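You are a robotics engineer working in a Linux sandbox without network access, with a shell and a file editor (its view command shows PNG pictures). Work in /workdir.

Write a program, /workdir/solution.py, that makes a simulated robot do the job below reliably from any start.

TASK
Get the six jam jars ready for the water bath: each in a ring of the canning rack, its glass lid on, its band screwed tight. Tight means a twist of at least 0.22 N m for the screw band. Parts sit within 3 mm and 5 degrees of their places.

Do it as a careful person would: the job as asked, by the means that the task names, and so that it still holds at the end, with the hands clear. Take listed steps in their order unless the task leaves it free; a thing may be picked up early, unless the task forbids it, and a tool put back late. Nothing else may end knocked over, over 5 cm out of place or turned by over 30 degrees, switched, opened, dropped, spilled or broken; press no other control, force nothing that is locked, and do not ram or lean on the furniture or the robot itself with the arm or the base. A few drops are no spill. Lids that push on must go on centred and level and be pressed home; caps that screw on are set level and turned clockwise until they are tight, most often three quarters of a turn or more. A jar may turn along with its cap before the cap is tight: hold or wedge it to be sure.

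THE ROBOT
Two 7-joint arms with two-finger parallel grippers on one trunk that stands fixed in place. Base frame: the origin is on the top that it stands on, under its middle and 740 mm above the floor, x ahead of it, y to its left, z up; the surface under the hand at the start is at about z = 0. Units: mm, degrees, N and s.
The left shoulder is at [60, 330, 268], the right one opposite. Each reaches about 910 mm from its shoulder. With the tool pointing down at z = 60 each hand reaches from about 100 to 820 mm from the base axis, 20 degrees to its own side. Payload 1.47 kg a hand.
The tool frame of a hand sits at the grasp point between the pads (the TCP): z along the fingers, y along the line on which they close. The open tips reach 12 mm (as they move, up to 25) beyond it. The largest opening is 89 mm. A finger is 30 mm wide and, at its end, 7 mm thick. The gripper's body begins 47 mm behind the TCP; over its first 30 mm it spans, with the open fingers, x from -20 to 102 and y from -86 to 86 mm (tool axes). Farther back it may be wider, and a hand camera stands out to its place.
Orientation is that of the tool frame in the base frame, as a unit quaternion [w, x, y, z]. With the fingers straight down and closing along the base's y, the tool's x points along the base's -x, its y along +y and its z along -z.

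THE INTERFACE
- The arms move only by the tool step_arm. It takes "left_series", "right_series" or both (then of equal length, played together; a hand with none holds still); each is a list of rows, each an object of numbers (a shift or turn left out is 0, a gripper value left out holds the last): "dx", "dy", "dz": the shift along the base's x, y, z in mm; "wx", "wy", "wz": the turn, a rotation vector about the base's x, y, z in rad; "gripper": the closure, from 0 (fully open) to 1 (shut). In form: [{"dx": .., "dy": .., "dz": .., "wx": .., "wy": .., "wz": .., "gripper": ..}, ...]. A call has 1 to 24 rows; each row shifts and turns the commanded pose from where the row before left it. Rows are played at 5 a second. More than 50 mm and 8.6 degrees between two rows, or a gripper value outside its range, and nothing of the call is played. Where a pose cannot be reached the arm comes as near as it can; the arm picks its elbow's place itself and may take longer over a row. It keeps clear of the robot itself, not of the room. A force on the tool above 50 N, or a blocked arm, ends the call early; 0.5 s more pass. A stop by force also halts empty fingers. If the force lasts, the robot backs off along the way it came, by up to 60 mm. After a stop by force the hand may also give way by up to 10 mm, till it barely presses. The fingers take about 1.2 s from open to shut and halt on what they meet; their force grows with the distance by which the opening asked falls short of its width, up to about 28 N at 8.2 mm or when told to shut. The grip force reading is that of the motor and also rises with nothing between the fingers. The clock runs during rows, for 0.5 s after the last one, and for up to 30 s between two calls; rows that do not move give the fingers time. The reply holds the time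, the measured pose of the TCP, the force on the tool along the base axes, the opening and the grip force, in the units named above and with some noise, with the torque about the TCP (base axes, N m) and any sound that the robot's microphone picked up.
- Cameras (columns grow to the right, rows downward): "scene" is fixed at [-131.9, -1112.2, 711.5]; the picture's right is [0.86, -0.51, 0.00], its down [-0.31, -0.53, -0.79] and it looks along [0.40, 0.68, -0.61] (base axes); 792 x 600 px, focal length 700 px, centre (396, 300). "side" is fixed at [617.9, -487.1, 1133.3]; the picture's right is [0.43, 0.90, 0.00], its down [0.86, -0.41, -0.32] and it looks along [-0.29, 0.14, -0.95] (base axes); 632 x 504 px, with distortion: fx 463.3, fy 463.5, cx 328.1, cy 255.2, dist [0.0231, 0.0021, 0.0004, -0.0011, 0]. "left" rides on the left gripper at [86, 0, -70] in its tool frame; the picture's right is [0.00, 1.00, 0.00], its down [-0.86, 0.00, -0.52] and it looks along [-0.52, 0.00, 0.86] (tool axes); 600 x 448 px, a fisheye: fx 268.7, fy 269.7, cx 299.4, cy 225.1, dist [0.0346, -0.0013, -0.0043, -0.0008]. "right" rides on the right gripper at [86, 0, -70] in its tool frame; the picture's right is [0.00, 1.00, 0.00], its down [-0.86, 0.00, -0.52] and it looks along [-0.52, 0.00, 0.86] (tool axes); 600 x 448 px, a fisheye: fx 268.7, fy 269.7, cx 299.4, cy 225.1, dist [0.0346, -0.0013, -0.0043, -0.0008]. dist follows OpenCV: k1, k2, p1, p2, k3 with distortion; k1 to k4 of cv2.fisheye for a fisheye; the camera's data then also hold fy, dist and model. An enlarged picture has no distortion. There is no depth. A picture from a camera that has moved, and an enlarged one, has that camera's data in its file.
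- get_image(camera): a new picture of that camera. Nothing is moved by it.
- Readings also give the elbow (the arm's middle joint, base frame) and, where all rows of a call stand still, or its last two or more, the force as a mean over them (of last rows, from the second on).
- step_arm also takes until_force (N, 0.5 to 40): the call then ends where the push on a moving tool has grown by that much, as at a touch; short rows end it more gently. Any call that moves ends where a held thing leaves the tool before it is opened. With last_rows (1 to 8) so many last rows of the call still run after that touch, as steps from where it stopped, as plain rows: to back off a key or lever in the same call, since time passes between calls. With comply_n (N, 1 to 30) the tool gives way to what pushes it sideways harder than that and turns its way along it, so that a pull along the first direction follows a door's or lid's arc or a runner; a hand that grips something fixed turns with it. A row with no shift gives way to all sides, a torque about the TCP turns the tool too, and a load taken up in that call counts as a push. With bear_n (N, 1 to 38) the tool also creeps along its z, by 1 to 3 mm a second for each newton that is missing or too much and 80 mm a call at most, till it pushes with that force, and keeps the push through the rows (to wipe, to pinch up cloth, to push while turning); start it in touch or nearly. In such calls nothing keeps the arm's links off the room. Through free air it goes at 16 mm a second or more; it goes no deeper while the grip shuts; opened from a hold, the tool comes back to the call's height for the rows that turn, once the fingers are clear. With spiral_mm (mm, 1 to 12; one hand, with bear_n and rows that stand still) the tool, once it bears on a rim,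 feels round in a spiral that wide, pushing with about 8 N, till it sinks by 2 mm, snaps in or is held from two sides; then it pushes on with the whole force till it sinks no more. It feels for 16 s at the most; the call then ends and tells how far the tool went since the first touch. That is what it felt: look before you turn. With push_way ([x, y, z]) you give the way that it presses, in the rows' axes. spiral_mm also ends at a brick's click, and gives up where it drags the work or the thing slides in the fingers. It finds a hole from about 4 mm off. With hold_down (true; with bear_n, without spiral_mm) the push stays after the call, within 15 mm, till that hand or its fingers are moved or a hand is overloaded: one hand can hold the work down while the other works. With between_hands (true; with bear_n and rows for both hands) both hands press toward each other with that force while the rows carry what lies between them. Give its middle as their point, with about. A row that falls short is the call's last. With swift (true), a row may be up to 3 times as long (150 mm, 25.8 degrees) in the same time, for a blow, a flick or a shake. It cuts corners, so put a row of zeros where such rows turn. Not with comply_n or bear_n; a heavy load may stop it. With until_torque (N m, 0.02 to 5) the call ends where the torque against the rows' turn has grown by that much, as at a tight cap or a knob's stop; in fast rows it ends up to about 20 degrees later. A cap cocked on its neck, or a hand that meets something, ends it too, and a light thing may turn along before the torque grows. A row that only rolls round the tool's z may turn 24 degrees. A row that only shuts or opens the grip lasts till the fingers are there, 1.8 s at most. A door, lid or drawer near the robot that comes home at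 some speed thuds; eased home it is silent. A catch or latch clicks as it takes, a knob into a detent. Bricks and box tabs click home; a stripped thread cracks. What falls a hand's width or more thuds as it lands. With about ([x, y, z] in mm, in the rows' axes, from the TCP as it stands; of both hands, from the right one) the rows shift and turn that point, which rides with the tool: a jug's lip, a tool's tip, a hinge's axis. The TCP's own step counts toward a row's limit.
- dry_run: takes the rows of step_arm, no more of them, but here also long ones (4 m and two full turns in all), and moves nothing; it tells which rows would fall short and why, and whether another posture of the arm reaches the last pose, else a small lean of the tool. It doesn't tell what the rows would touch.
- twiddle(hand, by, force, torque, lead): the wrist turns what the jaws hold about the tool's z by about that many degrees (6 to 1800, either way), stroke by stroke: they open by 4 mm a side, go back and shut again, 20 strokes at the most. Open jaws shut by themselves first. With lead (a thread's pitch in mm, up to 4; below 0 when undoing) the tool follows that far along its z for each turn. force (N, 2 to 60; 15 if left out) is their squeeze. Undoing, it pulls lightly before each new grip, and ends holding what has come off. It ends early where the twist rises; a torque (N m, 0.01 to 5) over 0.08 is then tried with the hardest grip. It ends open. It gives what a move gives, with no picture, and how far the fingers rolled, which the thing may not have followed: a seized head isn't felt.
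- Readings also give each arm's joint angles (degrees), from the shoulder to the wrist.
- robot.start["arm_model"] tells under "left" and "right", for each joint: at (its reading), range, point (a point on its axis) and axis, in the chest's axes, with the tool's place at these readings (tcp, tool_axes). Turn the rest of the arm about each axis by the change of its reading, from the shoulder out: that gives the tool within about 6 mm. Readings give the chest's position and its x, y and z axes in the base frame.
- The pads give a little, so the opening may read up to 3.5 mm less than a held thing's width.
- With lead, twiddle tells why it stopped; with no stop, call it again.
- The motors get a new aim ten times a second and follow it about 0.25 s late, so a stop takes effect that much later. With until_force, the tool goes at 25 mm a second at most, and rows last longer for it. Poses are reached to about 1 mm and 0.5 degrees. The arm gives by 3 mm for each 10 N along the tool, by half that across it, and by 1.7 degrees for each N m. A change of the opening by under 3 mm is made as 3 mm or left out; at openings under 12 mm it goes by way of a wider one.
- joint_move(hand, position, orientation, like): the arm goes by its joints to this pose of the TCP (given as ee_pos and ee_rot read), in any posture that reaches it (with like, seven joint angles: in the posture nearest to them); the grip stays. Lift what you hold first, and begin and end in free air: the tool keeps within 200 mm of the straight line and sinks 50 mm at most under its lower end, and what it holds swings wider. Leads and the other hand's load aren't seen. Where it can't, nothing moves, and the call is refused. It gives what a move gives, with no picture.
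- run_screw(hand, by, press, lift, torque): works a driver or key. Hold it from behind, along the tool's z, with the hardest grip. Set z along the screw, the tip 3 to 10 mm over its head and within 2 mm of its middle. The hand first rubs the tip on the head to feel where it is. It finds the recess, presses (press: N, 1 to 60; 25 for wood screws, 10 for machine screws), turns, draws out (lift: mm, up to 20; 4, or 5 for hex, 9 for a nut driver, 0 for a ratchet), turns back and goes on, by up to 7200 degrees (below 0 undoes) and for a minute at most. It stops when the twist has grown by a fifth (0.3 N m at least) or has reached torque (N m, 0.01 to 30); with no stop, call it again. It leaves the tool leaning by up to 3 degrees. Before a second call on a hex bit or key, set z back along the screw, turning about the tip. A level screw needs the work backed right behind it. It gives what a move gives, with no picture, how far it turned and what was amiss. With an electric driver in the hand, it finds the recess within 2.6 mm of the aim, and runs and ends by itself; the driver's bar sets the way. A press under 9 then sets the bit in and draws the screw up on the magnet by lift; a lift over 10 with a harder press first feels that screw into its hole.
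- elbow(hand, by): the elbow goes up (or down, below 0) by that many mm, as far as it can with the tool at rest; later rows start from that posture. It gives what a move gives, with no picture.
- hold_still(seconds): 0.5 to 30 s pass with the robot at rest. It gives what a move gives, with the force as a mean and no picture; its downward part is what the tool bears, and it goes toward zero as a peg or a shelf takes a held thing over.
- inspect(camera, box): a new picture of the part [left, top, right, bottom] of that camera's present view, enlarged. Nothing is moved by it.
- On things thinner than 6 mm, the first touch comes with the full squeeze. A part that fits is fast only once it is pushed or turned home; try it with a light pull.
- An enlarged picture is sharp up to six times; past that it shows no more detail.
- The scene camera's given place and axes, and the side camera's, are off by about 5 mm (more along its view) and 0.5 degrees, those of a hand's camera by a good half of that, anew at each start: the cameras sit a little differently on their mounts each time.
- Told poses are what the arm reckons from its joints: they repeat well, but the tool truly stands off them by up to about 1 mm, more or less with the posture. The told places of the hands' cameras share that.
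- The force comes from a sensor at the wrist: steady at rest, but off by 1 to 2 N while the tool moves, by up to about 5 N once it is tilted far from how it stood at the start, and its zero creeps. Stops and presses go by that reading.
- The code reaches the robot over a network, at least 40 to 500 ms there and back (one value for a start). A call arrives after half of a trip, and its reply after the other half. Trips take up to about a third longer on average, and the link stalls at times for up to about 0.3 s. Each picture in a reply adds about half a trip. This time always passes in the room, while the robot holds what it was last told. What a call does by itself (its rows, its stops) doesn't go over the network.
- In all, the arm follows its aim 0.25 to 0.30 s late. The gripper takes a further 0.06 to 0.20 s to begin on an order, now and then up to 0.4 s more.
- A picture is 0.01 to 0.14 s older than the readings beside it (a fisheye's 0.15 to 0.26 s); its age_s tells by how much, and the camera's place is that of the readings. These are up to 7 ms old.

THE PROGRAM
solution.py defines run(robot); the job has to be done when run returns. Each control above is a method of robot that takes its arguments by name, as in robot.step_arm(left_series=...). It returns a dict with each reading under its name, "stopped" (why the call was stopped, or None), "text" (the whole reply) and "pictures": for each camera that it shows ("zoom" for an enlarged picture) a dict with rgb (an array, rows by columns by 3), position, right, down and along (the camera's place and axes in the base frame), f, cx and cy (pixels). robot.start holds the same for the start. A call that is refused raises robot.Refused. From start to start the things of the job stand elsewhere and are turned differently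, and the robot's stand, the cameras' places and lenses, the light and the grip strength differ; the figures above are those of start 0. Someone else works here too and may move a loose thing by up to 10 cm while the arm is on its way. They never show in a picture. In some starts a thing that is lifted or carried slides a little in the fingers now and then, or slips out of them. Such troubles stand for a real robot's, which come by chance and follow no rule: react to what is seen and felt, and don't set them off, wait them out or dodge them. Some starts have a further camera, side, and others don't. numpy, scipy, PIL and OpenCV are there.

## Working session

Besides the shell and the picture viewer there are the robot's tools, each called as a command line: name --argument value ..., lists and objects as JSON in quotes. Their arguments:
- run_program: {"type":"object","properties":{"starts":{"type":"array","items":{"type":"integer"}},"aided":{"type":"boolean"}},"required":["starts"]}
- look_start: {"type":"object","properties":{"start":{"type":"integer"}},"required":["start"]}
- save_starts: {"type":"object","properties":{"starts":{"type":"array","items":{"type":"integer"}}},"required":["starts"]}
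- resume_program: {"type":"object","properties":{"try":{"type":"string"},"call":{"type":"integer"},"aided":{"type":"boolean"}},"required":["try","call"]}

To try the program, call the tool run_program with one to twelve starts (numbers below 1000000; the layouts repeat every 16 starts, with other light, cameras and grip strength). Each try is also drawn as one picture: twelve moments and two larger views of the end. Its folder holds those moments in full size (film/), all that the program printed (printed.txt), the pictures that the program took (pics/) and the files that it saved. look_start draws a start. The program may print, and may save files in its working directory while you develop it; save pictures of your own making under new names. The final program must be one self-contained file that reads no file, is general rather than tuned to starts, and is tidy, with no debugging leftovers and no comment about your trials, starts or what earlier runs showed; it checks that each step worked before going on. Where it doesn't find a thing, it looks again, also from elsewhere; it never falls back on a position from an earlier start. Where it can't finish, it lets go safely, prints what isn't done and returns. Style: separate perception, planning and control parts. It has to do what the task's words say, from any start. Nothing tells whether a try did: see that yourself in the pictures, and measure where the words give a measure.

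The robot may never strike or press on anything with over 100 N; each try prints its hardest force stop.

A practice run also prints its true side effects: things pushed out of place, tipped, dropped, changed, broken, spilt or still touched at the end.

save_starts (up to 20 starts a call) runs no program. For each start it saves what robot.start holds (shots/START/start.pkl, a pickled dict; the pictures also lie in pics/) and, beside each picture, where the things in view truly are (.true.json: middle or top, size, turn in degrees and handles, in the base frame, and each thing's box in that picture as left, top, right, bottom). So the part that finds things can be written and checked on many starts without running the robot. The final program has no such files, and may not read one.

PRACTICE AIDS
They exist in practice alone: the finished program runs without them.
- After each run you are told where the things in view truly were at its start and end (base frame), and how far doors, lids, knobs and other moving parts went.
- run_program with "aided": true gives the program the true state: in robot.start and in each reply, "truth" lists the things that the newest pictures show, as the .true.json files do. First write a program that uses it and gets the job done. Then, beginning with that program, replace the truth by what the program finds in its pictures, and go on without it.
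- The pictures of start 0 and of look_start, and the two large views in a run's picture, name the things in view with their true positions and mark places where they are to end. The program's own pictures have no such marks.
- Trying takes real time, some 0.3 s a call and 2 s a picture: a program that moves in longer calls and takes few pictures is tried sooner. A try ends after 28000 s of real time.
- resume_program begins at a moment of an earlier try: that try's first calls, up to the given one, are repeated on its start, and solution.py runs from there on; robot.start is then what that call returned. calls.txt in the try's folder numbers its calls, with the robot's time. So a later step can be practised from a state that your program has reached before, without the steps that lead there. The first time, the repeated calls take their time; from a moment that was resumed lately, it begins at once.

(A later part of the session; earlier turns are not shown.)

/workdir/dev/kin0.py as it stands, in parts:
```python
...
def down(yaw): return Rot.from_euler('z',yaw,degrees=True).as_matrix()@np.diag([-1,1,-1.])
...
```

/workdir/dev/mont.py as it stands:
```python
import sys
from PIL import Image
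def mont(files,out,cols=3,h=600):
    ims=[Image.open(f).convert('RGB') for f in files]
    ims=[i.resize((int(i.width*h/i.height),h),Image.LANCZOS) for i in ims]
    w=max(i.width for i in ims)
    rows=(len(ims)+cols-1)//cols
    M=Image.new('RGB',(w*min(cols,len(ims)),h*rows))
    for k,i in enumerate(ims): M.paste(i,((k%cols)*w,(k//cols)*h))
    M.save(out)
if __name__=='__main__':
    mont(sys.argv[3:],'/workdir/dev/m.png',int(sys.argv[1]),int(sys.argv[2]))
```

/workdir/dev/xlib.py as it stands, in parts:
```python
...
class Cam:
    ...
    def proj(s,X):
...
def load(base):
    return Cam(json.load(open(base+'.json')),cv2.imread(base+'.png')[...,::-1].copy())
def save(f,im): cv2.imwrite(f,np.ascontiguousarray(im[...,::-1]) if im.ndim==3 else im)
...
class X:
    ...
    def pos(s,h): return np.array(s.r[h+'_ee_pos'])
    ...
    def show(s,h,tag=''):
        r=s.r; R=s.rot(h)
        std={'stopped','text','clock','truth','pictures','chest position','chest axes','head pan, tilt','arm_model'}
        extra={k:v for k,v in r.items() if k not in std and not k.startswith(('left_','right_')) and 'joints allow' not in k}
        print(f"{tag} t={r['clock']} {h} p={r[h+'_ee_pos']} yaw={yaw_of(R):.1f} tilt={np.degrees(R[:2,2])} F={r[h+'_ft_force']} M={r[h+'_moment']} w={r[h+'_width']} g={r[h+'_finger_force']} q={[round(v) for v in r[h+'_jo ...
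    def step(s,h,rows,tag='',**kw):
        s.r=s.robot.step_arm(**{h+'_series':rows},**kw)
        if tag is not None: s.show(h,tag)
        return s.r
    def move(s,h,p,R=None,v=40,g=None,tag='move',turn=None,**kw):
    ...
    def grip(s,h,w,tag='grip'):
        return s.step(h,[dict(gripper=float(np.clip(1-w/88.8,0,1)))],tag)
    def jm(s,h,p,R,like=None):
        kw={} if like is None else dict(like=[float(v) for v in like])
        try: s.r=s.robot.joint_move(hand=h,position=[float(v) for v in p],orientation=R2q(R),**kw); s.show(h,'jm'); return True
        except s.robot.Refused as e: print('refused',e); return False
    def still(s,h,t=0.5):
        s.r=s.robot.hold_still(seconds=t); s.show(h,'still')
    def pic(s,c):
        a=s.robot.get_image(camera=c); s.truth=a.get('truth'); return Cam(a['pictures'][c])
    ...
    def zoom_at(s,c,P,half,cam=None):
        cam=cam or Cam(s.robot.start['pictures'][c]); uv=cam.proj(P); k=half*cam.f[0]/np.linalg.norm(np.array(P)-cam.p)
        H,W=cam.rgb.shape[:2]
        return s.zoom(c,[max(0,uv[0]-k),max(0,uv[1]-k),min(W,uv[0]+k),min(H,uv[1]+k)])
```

run_program --starts '[5]' --aided true

```text
start 5: the program ran to its end; ended at 64 s after 59 calls; force stops 0; side effects: none; picture: runs/004_start5/film.png
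truly, at the start (base frame, mm): canning rack middle [374.0, 10.0, 35.0], turned -84.0 degrees; red jam jar middle [167.0, 6.0, 40.0], turned 165.0 degrees; glass lid middle [206.0, 406.0, 7.0], turned -32.0 degrees; red jam jar middle [127.0, 149.0, 40.0], turned 125.0 degrees; glass lid middle [209.0, 235.0, 7.0], turned -7.0 degrees; red jam jar middle [354.0, 312.0, 40.0], turned -59.0 degrees; glass lid middle [356.0, 418.0, 7.0], turned -54.0 degrees; red jam jar middle [381.0, 214.0, 40.0], turned -166.0 degrees; glass lid middle [150.0, -112.0, 7.0], turned -175.0 degrees; red jam jar middle [456.0, 341.0, 40.0], turned -71.0 degrees; glass lid middle [235.0, -213.0, 7.0], turned 70.0 degrees; red jam jar middle [577.0, 335.0, 40.0], turned -154.0 degrees; glass lid middle [358.0, -421.0, 7.0], turned 103.0 degrees; screw band middle [330.0, -190.0, 11.0], turned -89.0 degrees; screw band middle [469.0, -186.0, 11.0], turned 86.0 degrees; screw band middle [123.0, -215.0, 11.0], turned -9.0 degrees
truly, at the end (base frame, mm): canning rack middle [374.0, 10.0, 35.0], turned -84.0 degrees; red jam jar middle [167.0, 6.0, 40.0], turned 165.0 degrees; glass lid middle [206.0, 406.0, 7.0], turned -32.0 degrees; red jam jar middle [127.0, 149.0, 40.0], turned 125.0 degrees; glass lid middle [209.0, 235.0, 7.0], turned -7.0 degrees; red jam jar middle [354.0, 312.0, 40.0], turned -59.0 degrees; glass lid middle [356.0, 418.0, 7.0], turned -54.0 degrees; red jam jar middle [381.0, 214.0, 40.0], turned -166.0 degrees; glass lid middle [150.0, -112.0, 7.0], turned -175.0 degrees; red jam jar middle [456.0, 341.0, 40.0], turned -71.0 degrees; glass lid middle [235.0, -213.0, 7.0], turned 70.0 degrees; red jam jar middle [577.0, 335.0, 40.0], turned -154.0 degrees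; glass lid middle [358.0, -421.0, 7.0], turned 103.0 degrees; screw band middle [330.0, -190.0, 11.0], turned -89.0 degrees; screw band middle [469.0, -186.0, 11.0], turned 86.0 degrees; screw band middle [123.0, -215.0, 11.0], turned -9.0 degrees
80.1, -121.0, 219.0] yaw=90.0 tilt=[-0.08  0.08] F=[0.1, 0.1, 0.1] M=[-0.02, 0.02, -0.01] w=65.9 g=0.0 q=[-27, -28, 53, 134, 25, 66, 102] stop=None 
still t=44.8 right p=[380.1, -120.9, 219.0] yaw=90.0 tilt=[-0.08  0.08] F=[0.2, 0.1, 0.2] M=[-0.02, 0.03, 0.0] w=65.9 g=0.1 q=[-27, -28, 53, 134, 25, 66, 102] stop=None 
grip t=46.8 right p=[380.1, -120.9, 218.9] yaw=90.0 tilt=[-0.08  0.08] F=[0.1, -0.1, 0.1] M=[0.01, 0.01, -0.01] w=58.0 g=0.0 q=[-27, -28, 53, 134, 25, 66, 102] stop=None 
still t=48.0 right p=[380.1, -120.9, 218.9] yaw=90.0 tilt=[-0.08  0.08] F=[0.0, 0.1, 0.3] M=[-0.01, 0.0, -0.01] w=58.0 g=0.1 q=[-27, -28, 53, 134, 25, 66, 102] stop=None 
move t=51.4 right p=[380.4, -119.9, 220.2] yaw=-0.1 tilt=[0.11 0.11] F=[0.0, 0.0, -0.1] M=[0.0, -0.01, 0.0] w=58.0 g=0.0 q=[-50, -54, 65, 131, 47, 82, 174] stop=None 
still t=52.5 right p=[380.3, -120.0, 220.3] yaw=-0.0 tilt=[0.   0.23] F=[0.1, 0.1, 0.0] M=[-0.02, 0.01, 0.0] w=58.0 g=0.0 q=[-50, -53, 65, 131, 47, 82, 174] stop=None 
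move t=54.2 right p=[380.3, -119.5, 220.3] yaw=-8.3 tilt=[0.01 0.11] F=[-0.3, 0.0, 0.0] M=[-0.01, -0.04, 0.0] w=58.0 g=0.1 q=[-57, -66, 64, 130, 56, 93, 175] stop=None {'right hand out of reach, approached as far as the arm can': "row 2 (row 2: the arm would meet the robot's body; short by 0.0 mm and 8.0 degrees)"}
still t=55.4 right p=[380.3, -119.6, 220.3] yaw=-8.3 tilt=[0.01 0.11] F=[-0.1, -0.1, 0.1] M=[0.01, -0.02, -0.01] w=58.0 g=0.1 q=[-57, -66, 64, 130, 56, 93, 175] stop=None 
grip t=56.9 right p=[380.3, -119.6, 220.2] yaw=-8.3 tilt=[0.01 0.11] F=[-0.2, 0.0, -0.1] M=[-0.01, -0.03, 0.0] w=88.7 g=0.0 q=[-57, -66, 64, 130, 56, 93, 175] stop=None 
still t=58.0 right p=[380.3, -119.6, 220.2] yaw=-8.3 tilt=[0.01 0.11] F=[0.0, -0.1, -0.1] M=[0.01, -0.01, 0.0] w=88.7 g=0.0 q=[-57, -66, 64, 130, 56, 93, 175] stop=None 
grip t=60.0 right p=[380.3, -119.6, 220.2] yaw=-8.3 tilt=[0.01 0.11] F=[-0.2, 0.0, 0.1] M=[0.0, -0.03, 0.0] w=65.9 g=0.0 q=[-57, -66, 64, 130, 56, 93, 175] stop=None 
still t=61.2 right p=[380.3, -119.6, 220.2] yaw=-8.3 tilt=[0.01 0.11] F=[-0.1, 0.1, 0.0] M=[-0.02, -0.01, 0.0] w=65.9 g=0.1 q=[-57, -66, 64, 130, 56, 93, 175] stop=None 
grip t=62.5 right p=[380.3, -119.6, 220.2] yaw=-8.3 tilt=[0.01 0.11] F=[-0.3, 0.0, -0.1] M=[-0.01, -0.04, 0.0] w=58.0 g=0.1 q=[-57, -66, 64, 130, 56, 93, 175] stop=None 
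still t=63.7 right p=[380.3, -119.5, 220.2] yaw=-8.3 tilt=[0.01 0.11] F=[0.0, 0.2, -0.2] M=[-0.03, 0.0, 0.0] w=58.0 g=0.1 q=[-57, -66, 64, 130, 56, 93, 175] stop=None
```

```bash
cd /workdir; head -22 runs/004_start5/printed.txt | sed 's/F=.*w=/w=/' | cut -c1-260; ls runs/004_start5/pics/*png | xargs -n1 basename | tr '\n' ' '; python3 dev/mont.py 4 400 $(ls runs/004_start5/pics/*zoom.png | sed -n '2p;4p;6,11p')
```

```text
move t=1.1 right p=[399.1, -400.1, 250.0] yaw=-0.0 tilt=[0.   0.23] w=88.7 g=0.0 q=[-61, -34, 41, 136, 23, 72, 148] stop=None 
still t=2.2 right p=[399.3, -399.7, 250.4] yaw=-0.0 tilt=[0. 0.] w=88.7 g=0.0 q=[-61, -34, 41, 136, 23, 72, 148] stop=None 
 t=3.1 right p=[399.3, -399.7, 250.3] yaw=-0.0 tilt=[0. 0.] w=88.7 g=0.1 q=[-61, -34, 41, 136, 23, 72, 148] stop=None 
 t=4.0 right p=[409.9, -399.7, 250.4] yaw=-0.0 tilt=[0. 0.] w=88.7 g=0.0 q=[-62, -32, 42, 135, 22, 72, 149] stop=None 
still t=5.2 right p=[409.9, -399.7, 250.4] yaw=-0.0 tilt=[0. 0.] w=88.7 g=0.2 q=[-62, -32, 42, 135, 22, 72, 149] stop=None 
 t=6.1 right p=[410.0, -399.7, 250.4] yaw=-0.0 tilt=[0. 0.] w=88.7 g=0.1 q=[-62, -32, 42, 135, 22, 72, 149] stop=None 
still t=7.3 right p=[409.9, -399.8, 250.4] yaw=-0.0 tilt=[0. 0.] w=88.7 g=0.0 q=[-62, -32, 42, 135, 22, 72, 149] stop=None 
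move t=8.5 left p=[400.2, 9.9, 200.7] yaw=0.1 tilt=[-0.11  0.11] w=88.7 g=0.1 q=[41, 1, 2, 120, 0, 59, -137] stop=None 
still t=9.7 left p=[399.7, 10.1, 200.3] yaw=0.1 tilt=[-0.11 -0.  ] w=88.7 g=0.0 q=[41, 1, 2, 120, 0, 59, -137] stop=None 
move t=12.5 left p=[385.4, 29.9, 149.6] yaw=60.3 tilt=[0.08 0.31] w=88.7 g=0.1 q=[40, 1, 2, 130, 0, 50, -77] stop=None 
still t=13.7 left p=[385.4, 29.7, 149.8] yaw=60.0 tilt=[0.08 0.31] w=88.7 g=0.2 q=[40, 1, 2, 130, 0, 50, -77] stop=None 
move t=16.6 left p=[359.4, 40.1, 199.5] yaw=119.7 tilt=[ 0.2  -0.12] w=88.7 g=0.0 q=[38, -8, 5, 131, 1, 57, -17] stop=None 
still t=17.7 left p=[359.7, 40.1, 199.5] yaw=119.6 tilt=[ 0.1  -0.06] w=88.7 g=0.1 q=[38, -8, 5, 131, 1, 57, -17] stop=None 
move t=20.5 left p=[330.4, 9.9, 170.3] yaw=-179.7 tilt=[0.11 0.  ] w=88.7 g=0.1 q=[37, -6, 13, 133, 2, 52, 49] stop=None 
still t=21.7 left p=[330.3, 10.0, 170.4] yaw=-179.8 tilt=[0.11 0.  ] w=88.7 g=0.0 q=[37, -6, 13, 133, 2, 52, 49] stop=None 
move t=23.8 left p=[450.8, 10.0, 150.5] yaw=-179.8 tilt=[0. 0.] w=88.7 g=0.1 q=[31, 12, 8, 116, -2, 52, 41] stop=None 
still t=24.9 left p=[449.8, 10.2, 150.3] yaw=-179.9 tilt=[-0.11 -0.  ] w=88.7 g=0.1 q=[31, 12, 8, 116, -2, 52, 41] stop=None 
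move t=28.4 left p=[380.4, 149.6, 250.4] yaw=90.1 tilt=[0.16 0.  ] w=88.7 g=0.0 q=[32, -21, -2, 134, -1, 67, -60] stop=None 
move t=31.4 left p=[380.5, 149.8, 249.7] yaw=-0.2 tilt=[-0.23  0.34] w=88.7 g=0.1 q=[45, -21, -14, 133, -6, 67, -146] stop=None 
move t=34.4 right p=[379.9, -120.5, 219.0] yaw=90.2 tilt=[-0.08  0.08] w=88.7 g=0.1 q=[-27, -28, 54, 134, 25, 66, 102] stop=None 
jm t=39.6 left p=[379.9, 60.3, 260.0] yaw=-89.8 tilt=[ -0.03 -49.72] w=88.7 g=0.2 q=[14, -21, 2, 148, 74, 61, 61] stop=None 
grip t=40.4 right p=[380.1, -121.0, 219.0] yaw=90.0 tilt=[-0.08  0.08] w=88.7 g=0.0 q=[-27, -28, 53, 134, 25, 66, 102] stop=None 
000_left.png 000_right.png 000_scene.png 000_side.png 011_left.png 012_zoom.png 016_left.png 017_zoom.png 021_left.png 022_zoom.png 025_left.png 026_zoom.png 030_left.png 031_zoom.png 036_zoom.png 041_left.png 042_zoom.png 046_left.png 047_zoom.png 050_left.png 051_zoom.png 055_left.png 056_zoom.png 062_zoom.png 065_zoom.png 069_zoom.png 
```

View /workdir/dev/m.png

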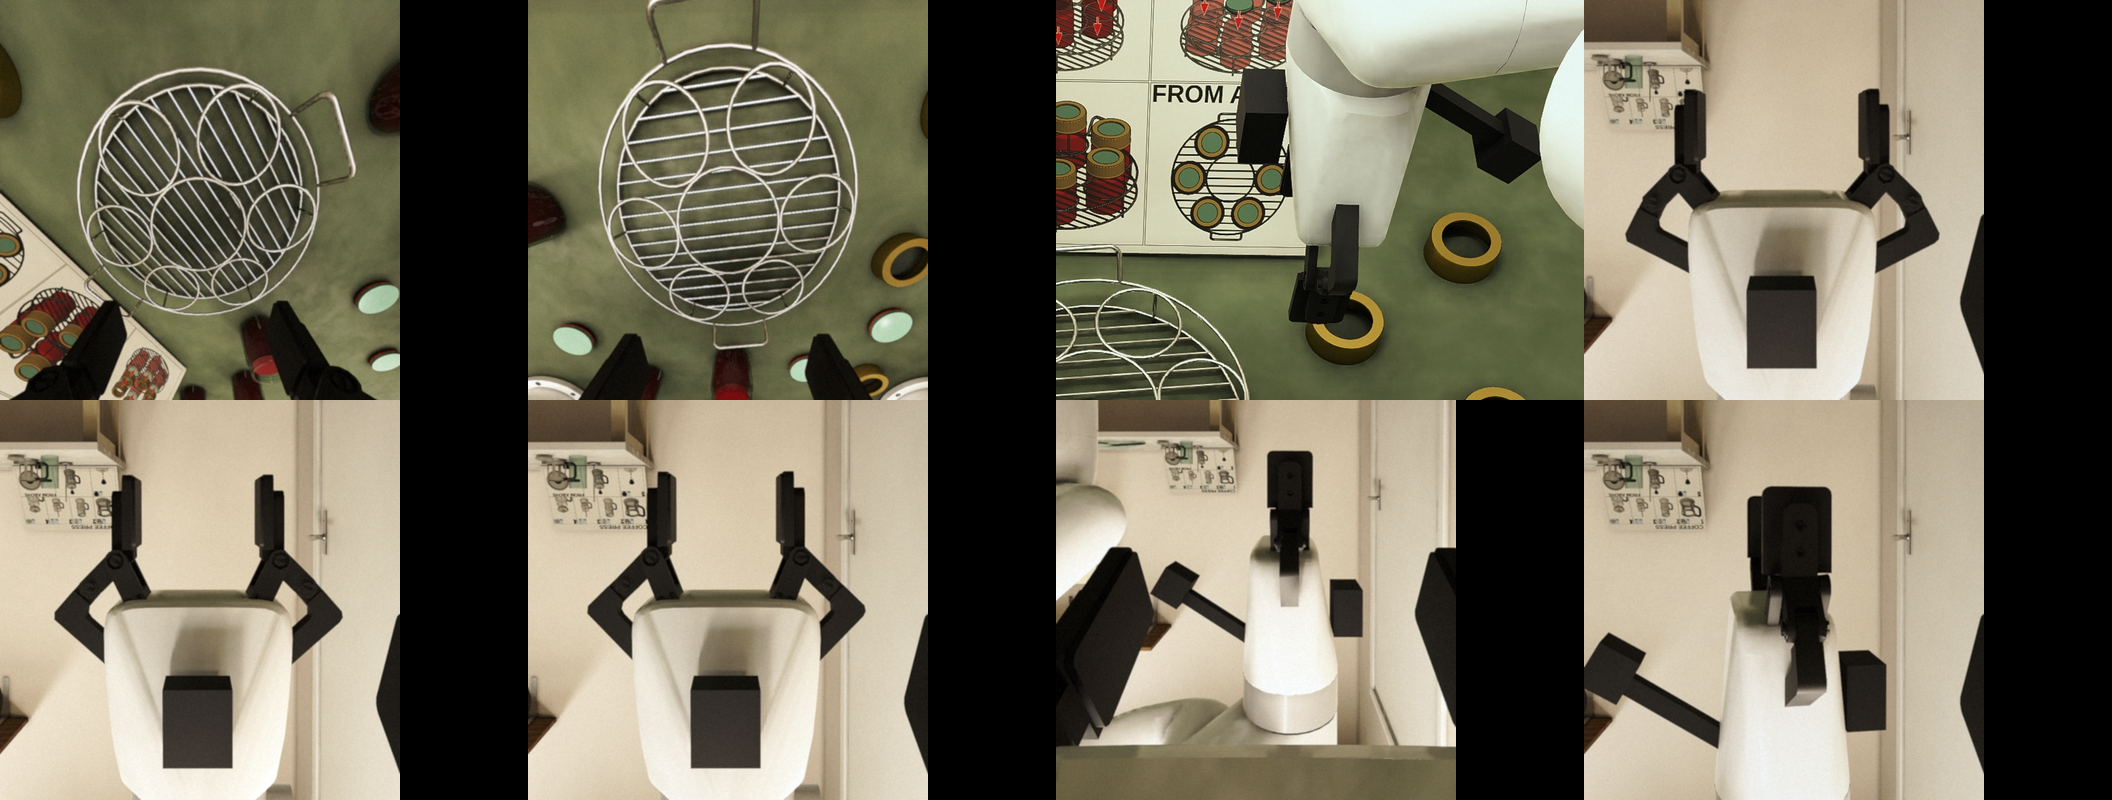

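```bash
cd /workdir; cat > dev/rackfit0.py <<'E'
from xlib import *
from scipy.optimize import least_squares
from scipy.ndimage import map_coordinates, gaussian_filter
import copy
D='/workdir/runs/004_start5/pics/'
cams=[load(D+n) for n in ('012_zoom','017_zoom','022_zoom','026_zoom','031_zoom')]
G=[c.rgb.astype(float).mean(-1) for c in cams]
def adj(c,e):
    c=copy.copy(c); c.p=c.p+c.R@e[:3]; c.R=c.R@Rot.from_rotvec(np.radians(e[3:])).as_matrix(); return c
def circles(v):
    x,y,yaw,Rc,r,z,ri,zi,ro,zo,rb,zb=v[:12]
    L=[(x+Rc*np.cos(np.radians(yaw+60*k)),y+Rc*np.sin(np.radians(yaw+60*k)),z,r) for k in range(6)]
    return L+[(x,y,zi,ri),(x,y,zo,ro),(x,y,zb,rb)]
t=np.linspace(0,2*np.pi,72,endpoint=False)
def pts(v,dt=0): return np.concatenate([np.c_[x+r*np.cos(t+dt),y+r*np.sin(t+dt),z+0*t] for x,y,z,r in circles(v)])
Rd=[gaussian_filter(g,2)-gaussian_filter(g,6) for g in G]
def sc(P): return np.mean([map_coordinates(g,c.proj(P).T[::-1],order=1).mean() for c,g in zip(cams,Rd)])
res=sorted([(sc(np.c_[374+r*np.cos(t),10+r*np.sin(t),z+0*t]),r,z) for r in np.arange(105,120) for z in range(0,60,2)])[::-1]; print(res[:8])
res=sorted([(sc(pts([374,10,-84,Rc,r,z,0,0,0,0,0,0])[:432]),Rc,r,z) for Rc in range(76,85) for r in range(30,37) for z in range(20,60,2)])[::-1]; print(res[:4])
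_,Rc,r,z=res[0]
v=np.array([374,10,-84,Rc,r,z,Rc-r-2,z,114,z,114,8,0,0,0,0,0,0.])
for it,w in enumerate((7,5,3,3,2)):
    obs=[]
    for c,g in zip(cams,G):
        g=gaussian_filter(g,1.2)
        a=adj(c,v[12:]); u=a.proj(pts(v)); tg=a.proj(pts(v,0.01))-u; n=np.c_[tg[:,1],-tg[:,0]]; n/=np.linalg.norm(n,axis=1)[:,None]
        s=np.arange(-w,w+.01,0.1); S=u[:,None]+n[:,None]*s[None,:,None]
        pr=map_coordinates(g,[S[...,1],S[...,0]],order=3); k=pr.argmax(1); ok=(k>0)&(k<len(s)-1)
        obs.append((u+n*s[k][:,None],n,ok))
    f=lambda v: np.concatenate([(((adj(c,v[12:]).proj(pts(v))-o)*n).sum(1))[ok] for c,(o,n,ok) in zip(cams,obs)]+[v[12:15]/3])
    r=least_squares(f,v,loss='soft_l1',f_scale=0.3); v=r.x; print(v,np.median(np.abs(r.fun)))
im=cams[1].rgb.copy(); im=cv2.resize(im,None,fx=1.5,fy=1.5)
for u in adj(cams[1],v[12:]).proj(pts(v)): cv2.circle(im,tuple(np.round((u+.5)*1.5-.5).astype(int)),1,(255,0,0),-1)
save('/workdir/dev/m.png',im)
E
cd dev; python3 rackfit0.py
```

```text
[(np.float64(17.681401142404816), np.int64(118), 28), (np.float64(17.30460018510531), np.int64(117), 30), (np.float64(16.751426354413848), np.int64(118), 26), (np.float64(16.73898477123143), np.int64(115), 0), (np.float64(16.672810886111556), np.int64(116), 0), (np.float64(16.247084790853997), np.int64(116), 32), (np.float64(15.893419779658535), np.int64(119), 26), (np.float64(15.69560798896606), np.int64(119), 24)]
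[(np.float64(15.616683619008123), 81, 33, 34), (np.float64(15.582656776243818), 82, 33, 32), (np.float64(15.502514333047051), 82, 33, 34), (np.float64(15.469411318621917), 83, 33, 30)]
[373.64   9.61 -83.55  80.05  31.9   60.53  46.4   60.48 113.26  60.55 113.12  27.58   2.76  13.9  -19.35   0.03  -0.13  -0.12] 0.2437177531011704
[373.61   9.6  -83.52  80.02  31.9   61.31  46.41  61.29 113.27  61.31 113.16  28.06   2.65  14.24 -19.94   0.01  -0.09  -0.13] 0.1955427941439798
[373.6    9.6  -83.52  80.03  31.9   62.18  46.39  62.18 113.29  62.2  113.23  28.78   2.67  14.71 -20.69   0.02  -0.1   -0.13] 0.1846650366265995
[373.6    9.6  -83.52  80.03  31.9   62.19  46.39  62.19 113.29  62.2  113.23  28.78   2.67  14.72 -20.7    0.02  -0.1   -0.13] 0.19866190864611757
[373.6    9.6  -83.52  80.03  31.9   62.01  46.39  61.99 113.29  62.04 113.24  28.6    2.67  14.63 -20.56   0.02  -0.1   -0.13] 0.19722264303352777
```

View /workdir/dev/m.png

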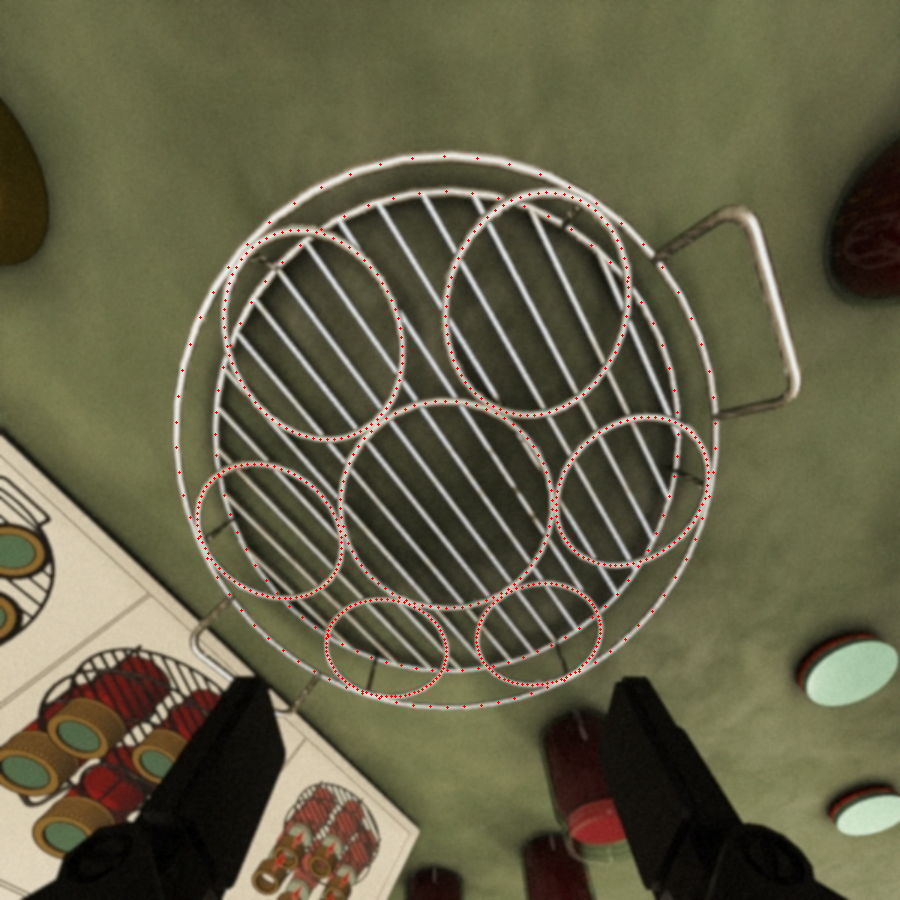

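```bash
cd /workdir; cat > solution.py <<'E'
import sys; sys.path.insert(0,'/workdir/dev')
from xlib import *
def run(robot):
    x=X(robot); L='left';Rr='right'
    ring=np.array([373.6,9.6])+80*np.array([np.cos(np.radians(-143.52)),np.sin(np.radians(-143.52))])
    x.jm(Rr,[380,-200,240],Rot.from_euler('x',60,degrees=True).as_matrix()@down(90))
    x.move(L,[490,200,200],down(90),tag=None)
    x.move(L,[381,214,130],down(90)); x.still(L); x.pic(L)
    x.grip(L,76)
    x.move(L,[381,214,62],down(90)); x.still(L)
    x.grip(L,0); x.move(L,[381,214,200]); x.still(L); x.pic(L)
    x.move(L,[380,-90,215]); x.still(L)
    c=x.pic(Rr); x.zoom_at(Rr,[380,-90,195],60,c)
    x.move(L,[380,50,215])
    x.move(Rr,[380,-330,280])
    x.move(L,[*ring,125]); x.still(L); x.pic(L)
    x.move(L,[*ring,55],v=4,until_force=5); x.still(L)
    x.grip(L,68); x.move(L,x.pos(L)+[0,0,90]); x.pic(L)
    x.move(L,[356,418,160],down(90)); x.move(L,[356,418,60],down(90)); x.pic(L)
    x.move(L,[356,418,23],down(90),until_force=5); x.grip(L,0); x.move(L,[356,418,160]); x.still(L); x.pic(L)
    x.move(Rr,[380,-200,240])
    x.move(L,[380,-110,215]); x.still(L)
    c=x.pic(Rr); x.zoom_at(Rr,[380,-110,200],45,c)
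    x.move(L,[380,-110,270]); x.still(L)
    x.zoom_at(Rr,[380,-110,255],45,c)
    x.move(Rr,[380,-330,280])
    x.move(L,[*ring,150]); x.still(L); x.pic(L)
    x.move(L,[*ring,115]); x.move(L,[*ring,95],v=2,until_force=3); x.still(L)
    x.grip(L,64); x.move(L,x.pos(L)+[0,0,50]); x.pic(L)
    print([t for t in x.truth if np.hypot(*(np.array(t['centre'][:2])-ring))<30])
    x.move(L,[380,200,250],down(0))
    x.jm(L,[380,100,240],Rot.from_euler('x',-60,degrees=True).as_matrix()@down(-90))
    x.jm(Rr,[330,-190,200],down(180),like=[27,-30,0,150,0,50,20])
    x.grip(Rr,76)
    x.move(Rr,[330,-190,60],down(180));x.move(Rr,[330,-190,25],down(180),until_force=5); x.grip(Rr,0); x.move(Rr,[330,-190,200]); x.still(Rr); x.pic(Rr)
    x.move(Rr,[380,10,215],down(90)); x.still(Rr)
    c=x.pic(L); x.zoom_at(L,[380,10,200],45,c)
    x.move(Rr,[380,10,280]); x.still(Rr)
    x.zoom_at(L,[380,10,265],45,c)
    x.move(L,[380,230,280])
    x.move(Rr,[*ring,160],down(180)); x.still(Rr); x.pic(Rr)
E
```

```text
(no output)
```

run_program --starts '[5]' --aided true

```text
start 5: the program ran to its end; ended at 101 s after 73 calls; force stops 0; side effects: jr band0 is still touched; picture: runs/005_start5/film.png
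truly, at the start (base frame, mm): canning rack middle [374.0, 10.0, 35.0], turned -84.0 degrees; red jam jar middle [167.0, 6.0, 40.0], turned 165.0 degrees; glass lid middle [206.0, 406.0, 7.0], turned -32.0 degrees; red jam jar middle [127.0, 149.0, 40.0], turned 125.0 degrees; glass lid middle [209.0, 235.0, 7.0], turned -7.0 degrees; red jam jar middle [354.0, 312.0, 40.0], turned -59.0 degrees; glass lid middle [356.0, 418.0, 7.0], turned -54.0 degrees; red jam jar middle [381.0, 214.0, 40.0], turned -166.0 degrees; glass lid middle [150.0, -112.0, 7.0], turned -175.0 degrees; red jam jar middle [456.0, 341.0, 40.0], turned -71.0 degrees; glass lid middle [235.0, -213.0, 7.0], turned 70.0 degrees; red jam jar middle [577.0, 335.0, 40.0], turned -154.0 degrees; glass lid middle [358.0, -421.0, 7.0], turned 103.0 degrees; screw band middle [330.0, -190.0, 11.0], turned -89.0 degrees; screw band middle [469.0, -186.0, 11.0], turned 86.0 degrees; screw band middle [123.0, -215.0, 11.0], turned -9.0 degrees
truly, at the end (base frame, mm): canning rack middle [374.0, 10.0, 35.0], turned -84.0 degrees; red jam jar middle [167.0, 6.0, 40.0], turned 165.0 degrees; glass lid middle [206.0, 406.0, 7.0], turned -32.0 degrees; red jam jar middle [127.0, 149.0, 40.0], turned 125.0 degrees; glass lid middle [209.0, 235.0, 7.0], turned -7.0 degrees; red jam jar middle [354.0, 312.0, 40.0], turned -59.0 degrees; glass lid middle [309.0, -38.0, 89.0], turned -56.0 degrees; red jam jar middle [309.0, -39.0, 48.0], turned -166.0 degrees; glass lid middle [150.0, -112.0, 7.0], turned -175.0 degrees; red jam jar middle [456.0, 341.0, 40.0], turned -71.0 degrees; glass lid middle [235.0, -213.0, 7.0], turned 70.0 degrees; red jam jar middle [577.0, 335.0, 40.0], turned -154.0 degrees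; glass lid middle [358.0, -421.0, 7.0], turned 103.0 degrees; screw band middle [310.0, -39.0, 146.0], turned -89.0 degrees; screw band middle [469.0, -186.0, 11.0], turned 86.0 degrees; screw band middle [123.0, -215.0, 11.0], turned -9.0 degrees
 left p=[380.5, 100.0, 239.5] yaw=-89.8 tilt=[ -0.14 -49.67] F=[0.2, -0.2, -0.4] M=[-0.06, 0.01, -0.04] w=63.6 g=0.0 q=[11, -20, -3, 150, 70, 65, 57] stop=None 
jm t=77.6 right p=[330.4, -189.7, 200.0] yaw=-179.9 tilt=[ 0.11 -0.11] F=[0.0, -0.1, 0.3] M=[0.01, 0.0, -0.01] w=88.7 g=0.0 q=[27, -32, 0, 151, 0, 61, 27] stop=None 
grip t=78.9 right p=[330.4, -189.9, 199.9] yaw=-180.0 tilt=[ 0.   -0.11] F=[0.0, 0.0, -0.1] M=[-0.01, 0.0, 0.0] w=76.0 g=0.2 q=[27, -32, 0, 151, 0, 61, 27] stop=None 
move t=80.4 right p=[330.2, -189.7, 60.4] yaw=180.0 tilt=[-0.11 -0.11] F=[-0.1, 0.3, -0.1] M=[-0.04, -0.01, 0.0] w=76.0 g=0.0 q=[26, -12, 1, 162, 0, 30, 27] stop=None 
move t=82.5 right p=[328.8, -190.2, 24.6] yaw=-180.0 tilt=[ 0.   -0.11] F=[0.0, 0.1, 0.0] M=[-0.03, -0.01, 0.0] w=76.0 g=0.1 q=[26, -4, 1, 163, 0, 21, 27] stop=None 
grip t=84.5 right p=[329.1, -190.5, 24.8] yaw=-180.0 tilt=[0.   0.34] F=[0.2, 0.1, 0.1] M=[-0.03, 0.02, 0.0] w=59.3 g=26.8 q=[26, -4, 1, 163, 1, 21, 26] stop=None 
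move t=86.1 right p=[329.7, -190.3, 199.1] yaw=-180.0 tilt=[-0.11  0.34] F=[0.2, 0.4, -0.4] M=[-0.06, 0.03, 0.01] w=59.3 g=27.6 q=[27, -32, 0, 151, 1, 61, 27] stop=None 
still t=87.3 right p=[330.0, -190.1, 199.2] yaw=-180.0 tilt=[0.   0.34] F=[0.0, 0.0, 0.0] M=[0.0, 0.0, 0.0] w=59.3 g=27.1 q=[27, -32, 0, 151, 1, 61, 27] stop=None 
move t=90.7 right p=[380.3, 10.3, 215.2] yaw=89.8 tilt=[-0.16  0.16] F=[0.0, 0.2, 0.2] M=[-0.04, -0.01, -0.01] w=59.3 g=27.2 q=[20, 0, 26, 119, 0, 61, 137] stop=None 
still t=91.8 right p=[380.1, 10.7, 215.0] yaw=89.9 tilt=[-0.24  0.24] F=[-0.2, 0.1, -0.1] M=[-0.02, -0.03, 0.0] w=59.3 g=27.1 q=[20, 0, 26, 119, 0, 61, 137] stop=None 
move t=93.4 right p=[379.9, 9.8, 280.0] yaw=89.9 tilt=[-0.24 -0.24] F=[0.1, 0.0, -0.7] M=[-0.02, 0.01, 0.0] w=59.3 g=27.5 q=[20, -2, 26, 110, 1, 72, 136] stop=None 
still t=94.6 right p=[379.9, 10.1, 280.1] yaw=90.0 tilt=[-0.16 -0.16] F=[0.0, 0.1, 0.0] M=[-0.02, 0.0, 0.0] w=59.3 g=27.6 q=[20, -2, 26, 110, 1, 72, 136] stop=None 
move t=96.4 left p=[379.3, 229.8, 280.1] yaw=-90.0 tilt=[  0.   -49.74] F=[0.2, 0.0, -0.6] M=[-0.09, 0.01, -0.04] w=63.6 g=0.0 q=[0, -22, -17, 144, 51, 83, 56] stop=None 
move t=99.3 right p=[309.0, -38.9, 160.3] yaw=179.9 tilt=[ 0. -0.] F=[-0.2, -0.2, -0.1] M=[0.02, -0.01, -0.01] w=59.3 g=27.3 q=[28, -12, 21, 141, 6, 51, 45] stop=None 
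still t=100.5 right p=[308.9, -38.7, 160.3] yaw=179.8 tilt=[-0.   -0.11] F=[0.0, 0.3, 0.1] M=[-0.05, -0.01, 0.0] w=59.3 g=26.7 q=[28, -12, 21, 141, 6, 51, 45] stop=None
```

```bash
cd /workdir; grep -v "^move.*stop=None $" runs/005_start5/printed.txt | head -22 | sed 's/tilt=\[[^]]*\]//; s/M=\[[^]]*\]//; s/q=\[[^]]*\]//' | cut -c1-330; python3 dev/mont.py 4 400 $(ls runs/005_start5/pics/*zoom.png | sed -n '1p;2p;3p;5p')
```

```text
jm t=2.7 right p=[380.0, -199.7, 240.1] yaw=89.5  F=[-0.4, 0.1, 0.0]  w=88.7 g=0.0  stop=None 
still t=8.5 left p=[380.7, 214.1, 129.6] yaw=89.8  F=[-0.1, 0.1, 0.2]  w=88.7 g=0.1  stop=None 
grip t=10.1 left p=[380.7, 214.1, 129.5] yaw=89.8  F=[0.1, 0.0, 0.2]  w=76.0 g=0.1  stop=None 
still t=12.6 left p=[381.0, 214.1, 62.0] yaw=89.8  F=[-0.1, 0.0, 0.1]  w=76.0 g=0.2  stop=None 
grip t=14.6 left p=[381.0, 214.2, 62.1] yaw=89.8  F=[0.0, 0.0, 0.4]  w=57.2 g=27.8  stop=None 
still t=17.4 left p=[381.1, 213.7, 199.8] yaw=89.9  F=[0.2, 0.1, -2.7]  w=57.2 g=27.5  stop=None 
still t=21.1 left p=[379.9, -90.0, 215.0] yaw=90.0  F=[0.0, 0.1, -2.7]  w=57.2 g=28.0  stop=None 
still t=27.4 left p=[309.4, -37.5, 124.7] yaw=90.0  F=[0.2, 0.1, -2.8]  w=57.2 g=27.1  stop=None 
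move t=31.7 left p=[309.2, -38.0, 69.9] yaw=90.0  F=[0.1, 0.3, -2.2]  w=57.2 g=27.7  stop=stopped in row 16 (left hand): the force on the tool changed by as much as was asked; the commanded pose now lies on the row's line, as far along as the tool got {'stopped in row 16 (left hand)': "the force on the tool changed by as much as
still t=32.9 left p=[309.3, -38.0, 69.9] yaw=90.0  F=[0.0, 0.2, -2.6]  w=57.2 g=27.5  stop=None 
grip t=34.1 left p=[309.3, -38.1, 70.0] yaw=90.0  F=[0.3, 0.2, 0.1]  w=67.6 g=0.0  stop=None 
grip t=44.5 left p=[355.9, 417.2, 22.4] yaw=90.0  F=[0.1, 0.2, 0.2]  w=51.1 g=27.3  stop=None 
still t=47.2 left p=[355.2, 417.9, 159.9] yaw=90.0  F=[0.0, 0.1, -0.6]  w=51.1 g=27.6  stop=None 
still t=53.8 left p=[380.9, -109.6, 214.3] yaw=90.0  F=[0.2, 0.1, -0.6]  w=51.1 g=27.3  stop=None 
still t=56.5 left p=[380.2, -109.8, 270.2] yaw=90.0  F=[0.1, 0.1, -0.7]  w=51.1 g=27.5  stop=None 
still t=61.0 left p=[309.9, -37.8, 150.3] yaw=90.0  F=[0.2, 0.0, -0.8]  w=50.7 g=28.1  stop=None 
move t=63.9 left p=[309.7, -38.4, 109.4] yaw=90.0  F=[0.4, 0.7, 0.4]  w=50.7 g=27.5  stop=stopped in row 6 (left hand): the force on the tool changed by as much as was asked; the commanded pose now lies on the row's line, as far along as the tool got {'stopped in row 6 (left hand)': "the force on the tool changed by as much as w
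still t=65.1 left p=[309.7, -38.4, 109.4] yaw=90.0  F=[0.6, 0.7, -0.1]  w=50.7 g=27.6  stop=None 
grip t=66.3 left p=[308.8, -38.4, 109.5] yaw=90.0  F=[0.1, 0.2, -0.2]  w=63.6 g=0.1  stop=None 
[{'name': 'glass lid', 'centre': [309.0, -38.0, 89.0], 'size': [52.0, 52.0, 13.0], 'yaw': -56.0, 'tilt': 0, 'foot_top_z': [82.0, 95.0]}, {'name': 'red jam jar', 'centre': [309.0, -39.0, 48.0], 'size': [58.0, 58.0, 80.0], 'yaw': -166.0, 'tilt': 0, 'foot_top_z': [8.0, 88.0]}]
jm t=75.6 left p=[380.5, 100.0, 239.5] yaw=-89.8  F=[0.2, -0.2, -0.4]  w=63.6 g=0.0  stop=None 
jm t=77.6 right p=[330.4, -189.7, 200.0] yaw=-179.9  F=[0.0, -0.1, 0.3]  w=88.7 g=0.0  stop=None 
```

View /workdir/dev/m.png

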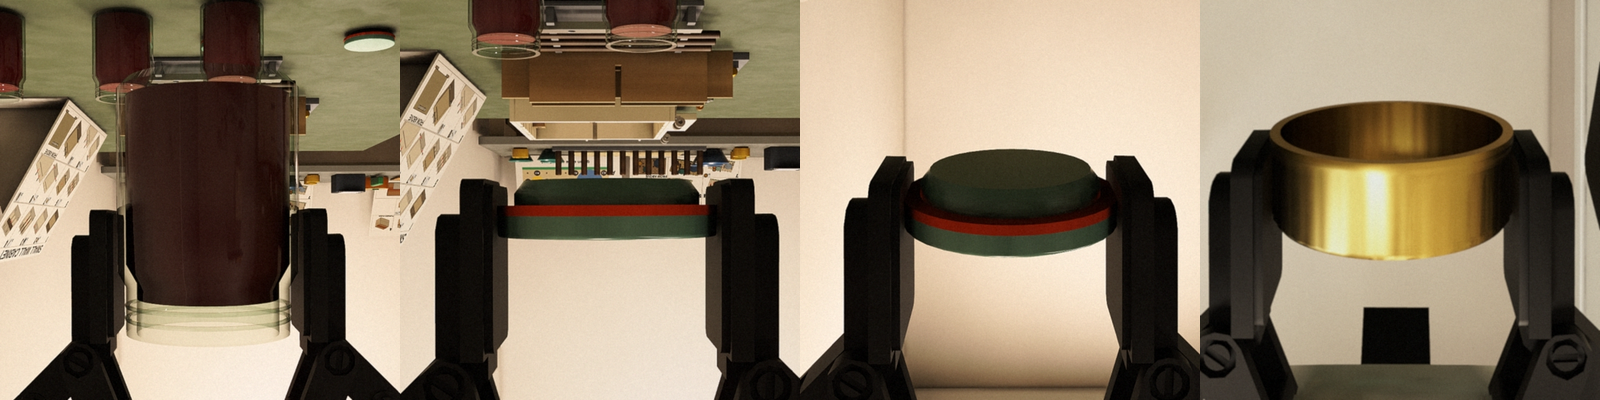

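```bash
cd /workdir; python3 - <<'E'
import re
s=open('dev/xlib.py').read()
s=s.replace("and 'joints allow' not in k}","and 'joints allow' not in k and not k.startswith('stopped')}")
s=s.replace("stop={r['stopped']}","stop={(r['stopped'] or '')[:90]}")
open('dev/xlib.py','w').write(s)
E
cat > solution.py <<'E'
import sys; sys.path.insert(0,'/workdir/dev')
from xlib import *
def run(robot):
    x=X(robot); L='left';H='right'
    ring=np.array([309.2,-38.3])
    def tr():
        x.pic(H); print('   ',[(t['name'][:9],t['centre'],t['yaw'],t['tilt'],t['foot_top_z']) for t in x.truth if np.hypot(*(np.array(t['centre'][:2])-ring))<30 or 'rack' in t['name']])
    x.move(H,[*ring,125]); x.move(H,[*ring,95],v=2,until_force=4); x.still(H); tr()
    # undo first, to gain wrist travel
    x.step(H,[dict(wz=np.radians(10))]*18,bear_n=3); tr()
    for i in range(10):
        x.step(H,[dict(wz=-np.radians(10))]*3,bear_n=5,until_torque=0.4)
        if i%2: tr()
E
```

```text
(no output)
```

resume_program --try "runs/005_start5" --call 73 --aided true

```text
start 5: the program ran to its end; ended at 124 s after 21 calls; force stops 0; side effects: jr band0 is still touched; picture: runs/006_start5/film.png
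truly, at the start (base frame, mm): canning rack middle [374.0, 10.0, 35.0], turned -84.0 degrees; red jam jar middle [167.0, 6.0, 40.0], turned 165.0 degrees; glass lid middle [206.0, 406.0, 7.0], turned -32.0 degrees; red jam jar middle [127.0, 149.0, 40.0], turned 125.0 degrees; glass lid middle [209.0, 235.0, 7.0], turned -7.0 degrees; red jam jar middle [354.0, 312.0, 40.0], turned -59.0 degrees; glass lid middle [356.0, 418.0, 7.0], turned -54.0 degrees; red jam jar middle [381.0, 214.0, 40.0], turned -166.0 degrees; glass lid middle [150.0, -112.0, 7.0], turned -175.0 degrees; red jam jar middle [456.0, 341.0, 40.0], turned -71.0 degrees; glass lid middle [235.0, -213.0, 7.0], turned 70.0 degrees; red jam jar middle [577.0, 335.0, 40.0], turned -154.0 degrees; glass lid middle [358.0, -421.0, 7.0], turned 103.0 degrees; screw band middle [330.0, -190.0, 11.0], turned -89.0 degrees; screw band middle [469.0, -186.0, 11.0], turned 86.0 degrees; screw band middle [123.0, -215.0, 11.0], turned -9.0 degrees
truly, at the end (base frame, mm): canning rack middle [374.0, 10.0, 35.0], turned -84.0 degrees; red jam jar middle [167.0, 6.0, 40.0], turned 165.0 degrees; glass lid middle [206.0, 406.0, 7.0], turned -32.0 degrees; red jam jar middle [127.0, 149.0, 40.0], turned 125.0 degrees; glass lid middle [209.0, 235.0, 7.0], turned -7.0 degrees; red jam jar middle [354.0, 312.0, 40.0], turned -59.0 degrees; glass lid middle [310.0, -38.0, 89.0], turned -70.0 degrees; red jam jar middle [310.0, -39.0, 48.0], turned 175.0 degrees; glass lid middle [150.0, -112.0, 7.0], turned -175.0 degrees; red jam jar middle [456.0, 341.0, 40.0], turned -71.0 degrees; glass lid middle [235.0, -213.0, 7.0], turned 70.0 degrees; red jam jar middle [577.0, 335.0, 40.0], turned -154.0 degrees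; glass lid middle [358.0, -421.0, 7.0], turned 103.0 degrees; screw band middle [310.0, -39.0, 90.0], turned 151.0 degrees; screw band middle [469.0, -186.0, 11.0], turned 86.0 degrees; screw band middle [123.0, -215.0, 11.0], turned -9.0 degrees
374.0, 10.0, 35.0], -84.0, 0, [0.0, 69.0]), ('glass lid', [309.0, -36.0, 89.0], -56.0, 0, [82.0, 95.0]), ('red jam j', [310.0, -37.0, 48.0], -171.0, 0, [8.0, 88.0]), ('screw ban', [309.0, -37.0, 92.0], 30.0, 0, [82.0, 103.0])]
 t=113.6 right p=[310.1, -37.7, 106.3] yaw=-90.2 tilt=[-0.16  0.  ] F=[0.2, -0.8, 3.7] M=[-0.05, 0.05, 0.02] w=59.3 g=27.7 q=[33, -5, 16, 144, 2, 40, -42] stop= 
 t=114.9 right p=[310.0, -37.8, 106.0] yaw=-120.0 tilt=[-0.06  0.1 ] F=[0.7, 0.3, 3.7] M=[-0.02, 0.06, 0.02] w=59.3 g=27.8 q=[32, -5, 18, 145, 3, 40, -13] stop= 
    [('canning r', [374.0, 10.0, 35.0], -84.0, 0, [0.0, 69.0]), ('glass lid', [310.0, -36.0, 89.0], -64.0, 0, [82.0, 95.0]), ('red jam j', [311.0, -37.0, 48.0], -178.0, 0, [8.0, 88.0]), ('screw ban', [311.0, -37.0, 92.0], -29.0, 0, [81.0, 103.0])]
 t=116.4 right p=[309.7, -37.4, 105.6] yaw=-150.1 tilt=[-0.06  0.22] F=[-1.2, 0.8, 4.1] M=[-0.02, 0.07, 0.03] w=59.3 g=27.1 q=[30, -5, 20, 145, 3, 40, 17] stop= 
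 t=117.7 right p=[309.5, -37.3, 105.4] yaw=-179.9 tilt=[0.11 0.23] F=[-1.1, 0.9, 4.4] M=[-0.08, 0.07, 0.02] w=59.3 g=27.1 q=[28, -5, 21, 145, 3, 40, 47] stop= 
    [('canning r', [374.0, 10.0, 35.0], -84.0, 0, [0.0, 69.0]), ('glass lid', [310.0, -36.0, 89.0], -65.0, 0, [82.0, 95.0]), ('red jam j', [311.0, -37.0, 48.0], -179.0, 0, [8.0, 88.0]), ('screw ban', [311.0, -37.0, 91.0], -89.0, 0, [80.0, 102.0])]
 t=119.3 right p=[309.8, -37.2, 105.1] yaw=150.0 tilt=[0.14 0.08] F=[-1.0, 0.8, 4.1] M=[-0.04, 0.07, 0.03] w=59.3 g=27.1 q=[26, -5, 23, 145, 3, 40, 77] stop= 
 t=120.6 right p=[310.4, -37.0, 104.7] yaw=119.7 tilt=[0.06 0.1 ] F=[0.2, -0.1, 5.5] M=[-0.09, -0.04, 0.02] w=59.3 g=27.4 q=[25, -5, 25, 145, 3, 40, 107] stop= 
    [('canning r', [374.0, 10.0, 35.0], -84.0, 0, [0.0, 69.0]), ('glass lid', [311.0, -37.0, 89.0], -67.0, 0, [82.0, 95.0]), ('red jam j', [311.0, -38.0, 48.0], 178.0, 0, [8.0, 88.0]), ('screw ban', [311.0, -38.0, 91.0], -149.0, 0, [80.0, 101.0])]
 t=122.1 right p=[310.3, -37.3, 104.4] yaw=90.0 tilt=[0.32 0.16] F=[0.8, 0.7, 3.6] M=[-0.06, 0.09, 0.02] w=59.3 g=27.3 q=[23, -5, 27, 145, 3, 40, 137] stop= 
 t=123.4 right p=[310.6, -37.7, 103.7] yaw=59.9 tilt=[0.3  0.17] F=[0.2, -0.1, 5.9] M=[-0.06, 0.1, 0.02] w=59.3 g=27.3 q=[21, -5, 28, 145, 4, 40, 167] stop= 
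    [('canning r', [374.0, 10.0, 35.0], -84.0, 0, [0.0, 69.0]), ('glass lid', [310.0, -38.0, 89.0], -70.0, 0, [82.0, 95.0]), ('red jam j', [310.0, -39.0, 48.0], 175.0, 0, [8.0, 88.0]), ('screw ban', [310.0, -39.0, 90.0], 151.0, 0, [79.0, 101.0])]
```

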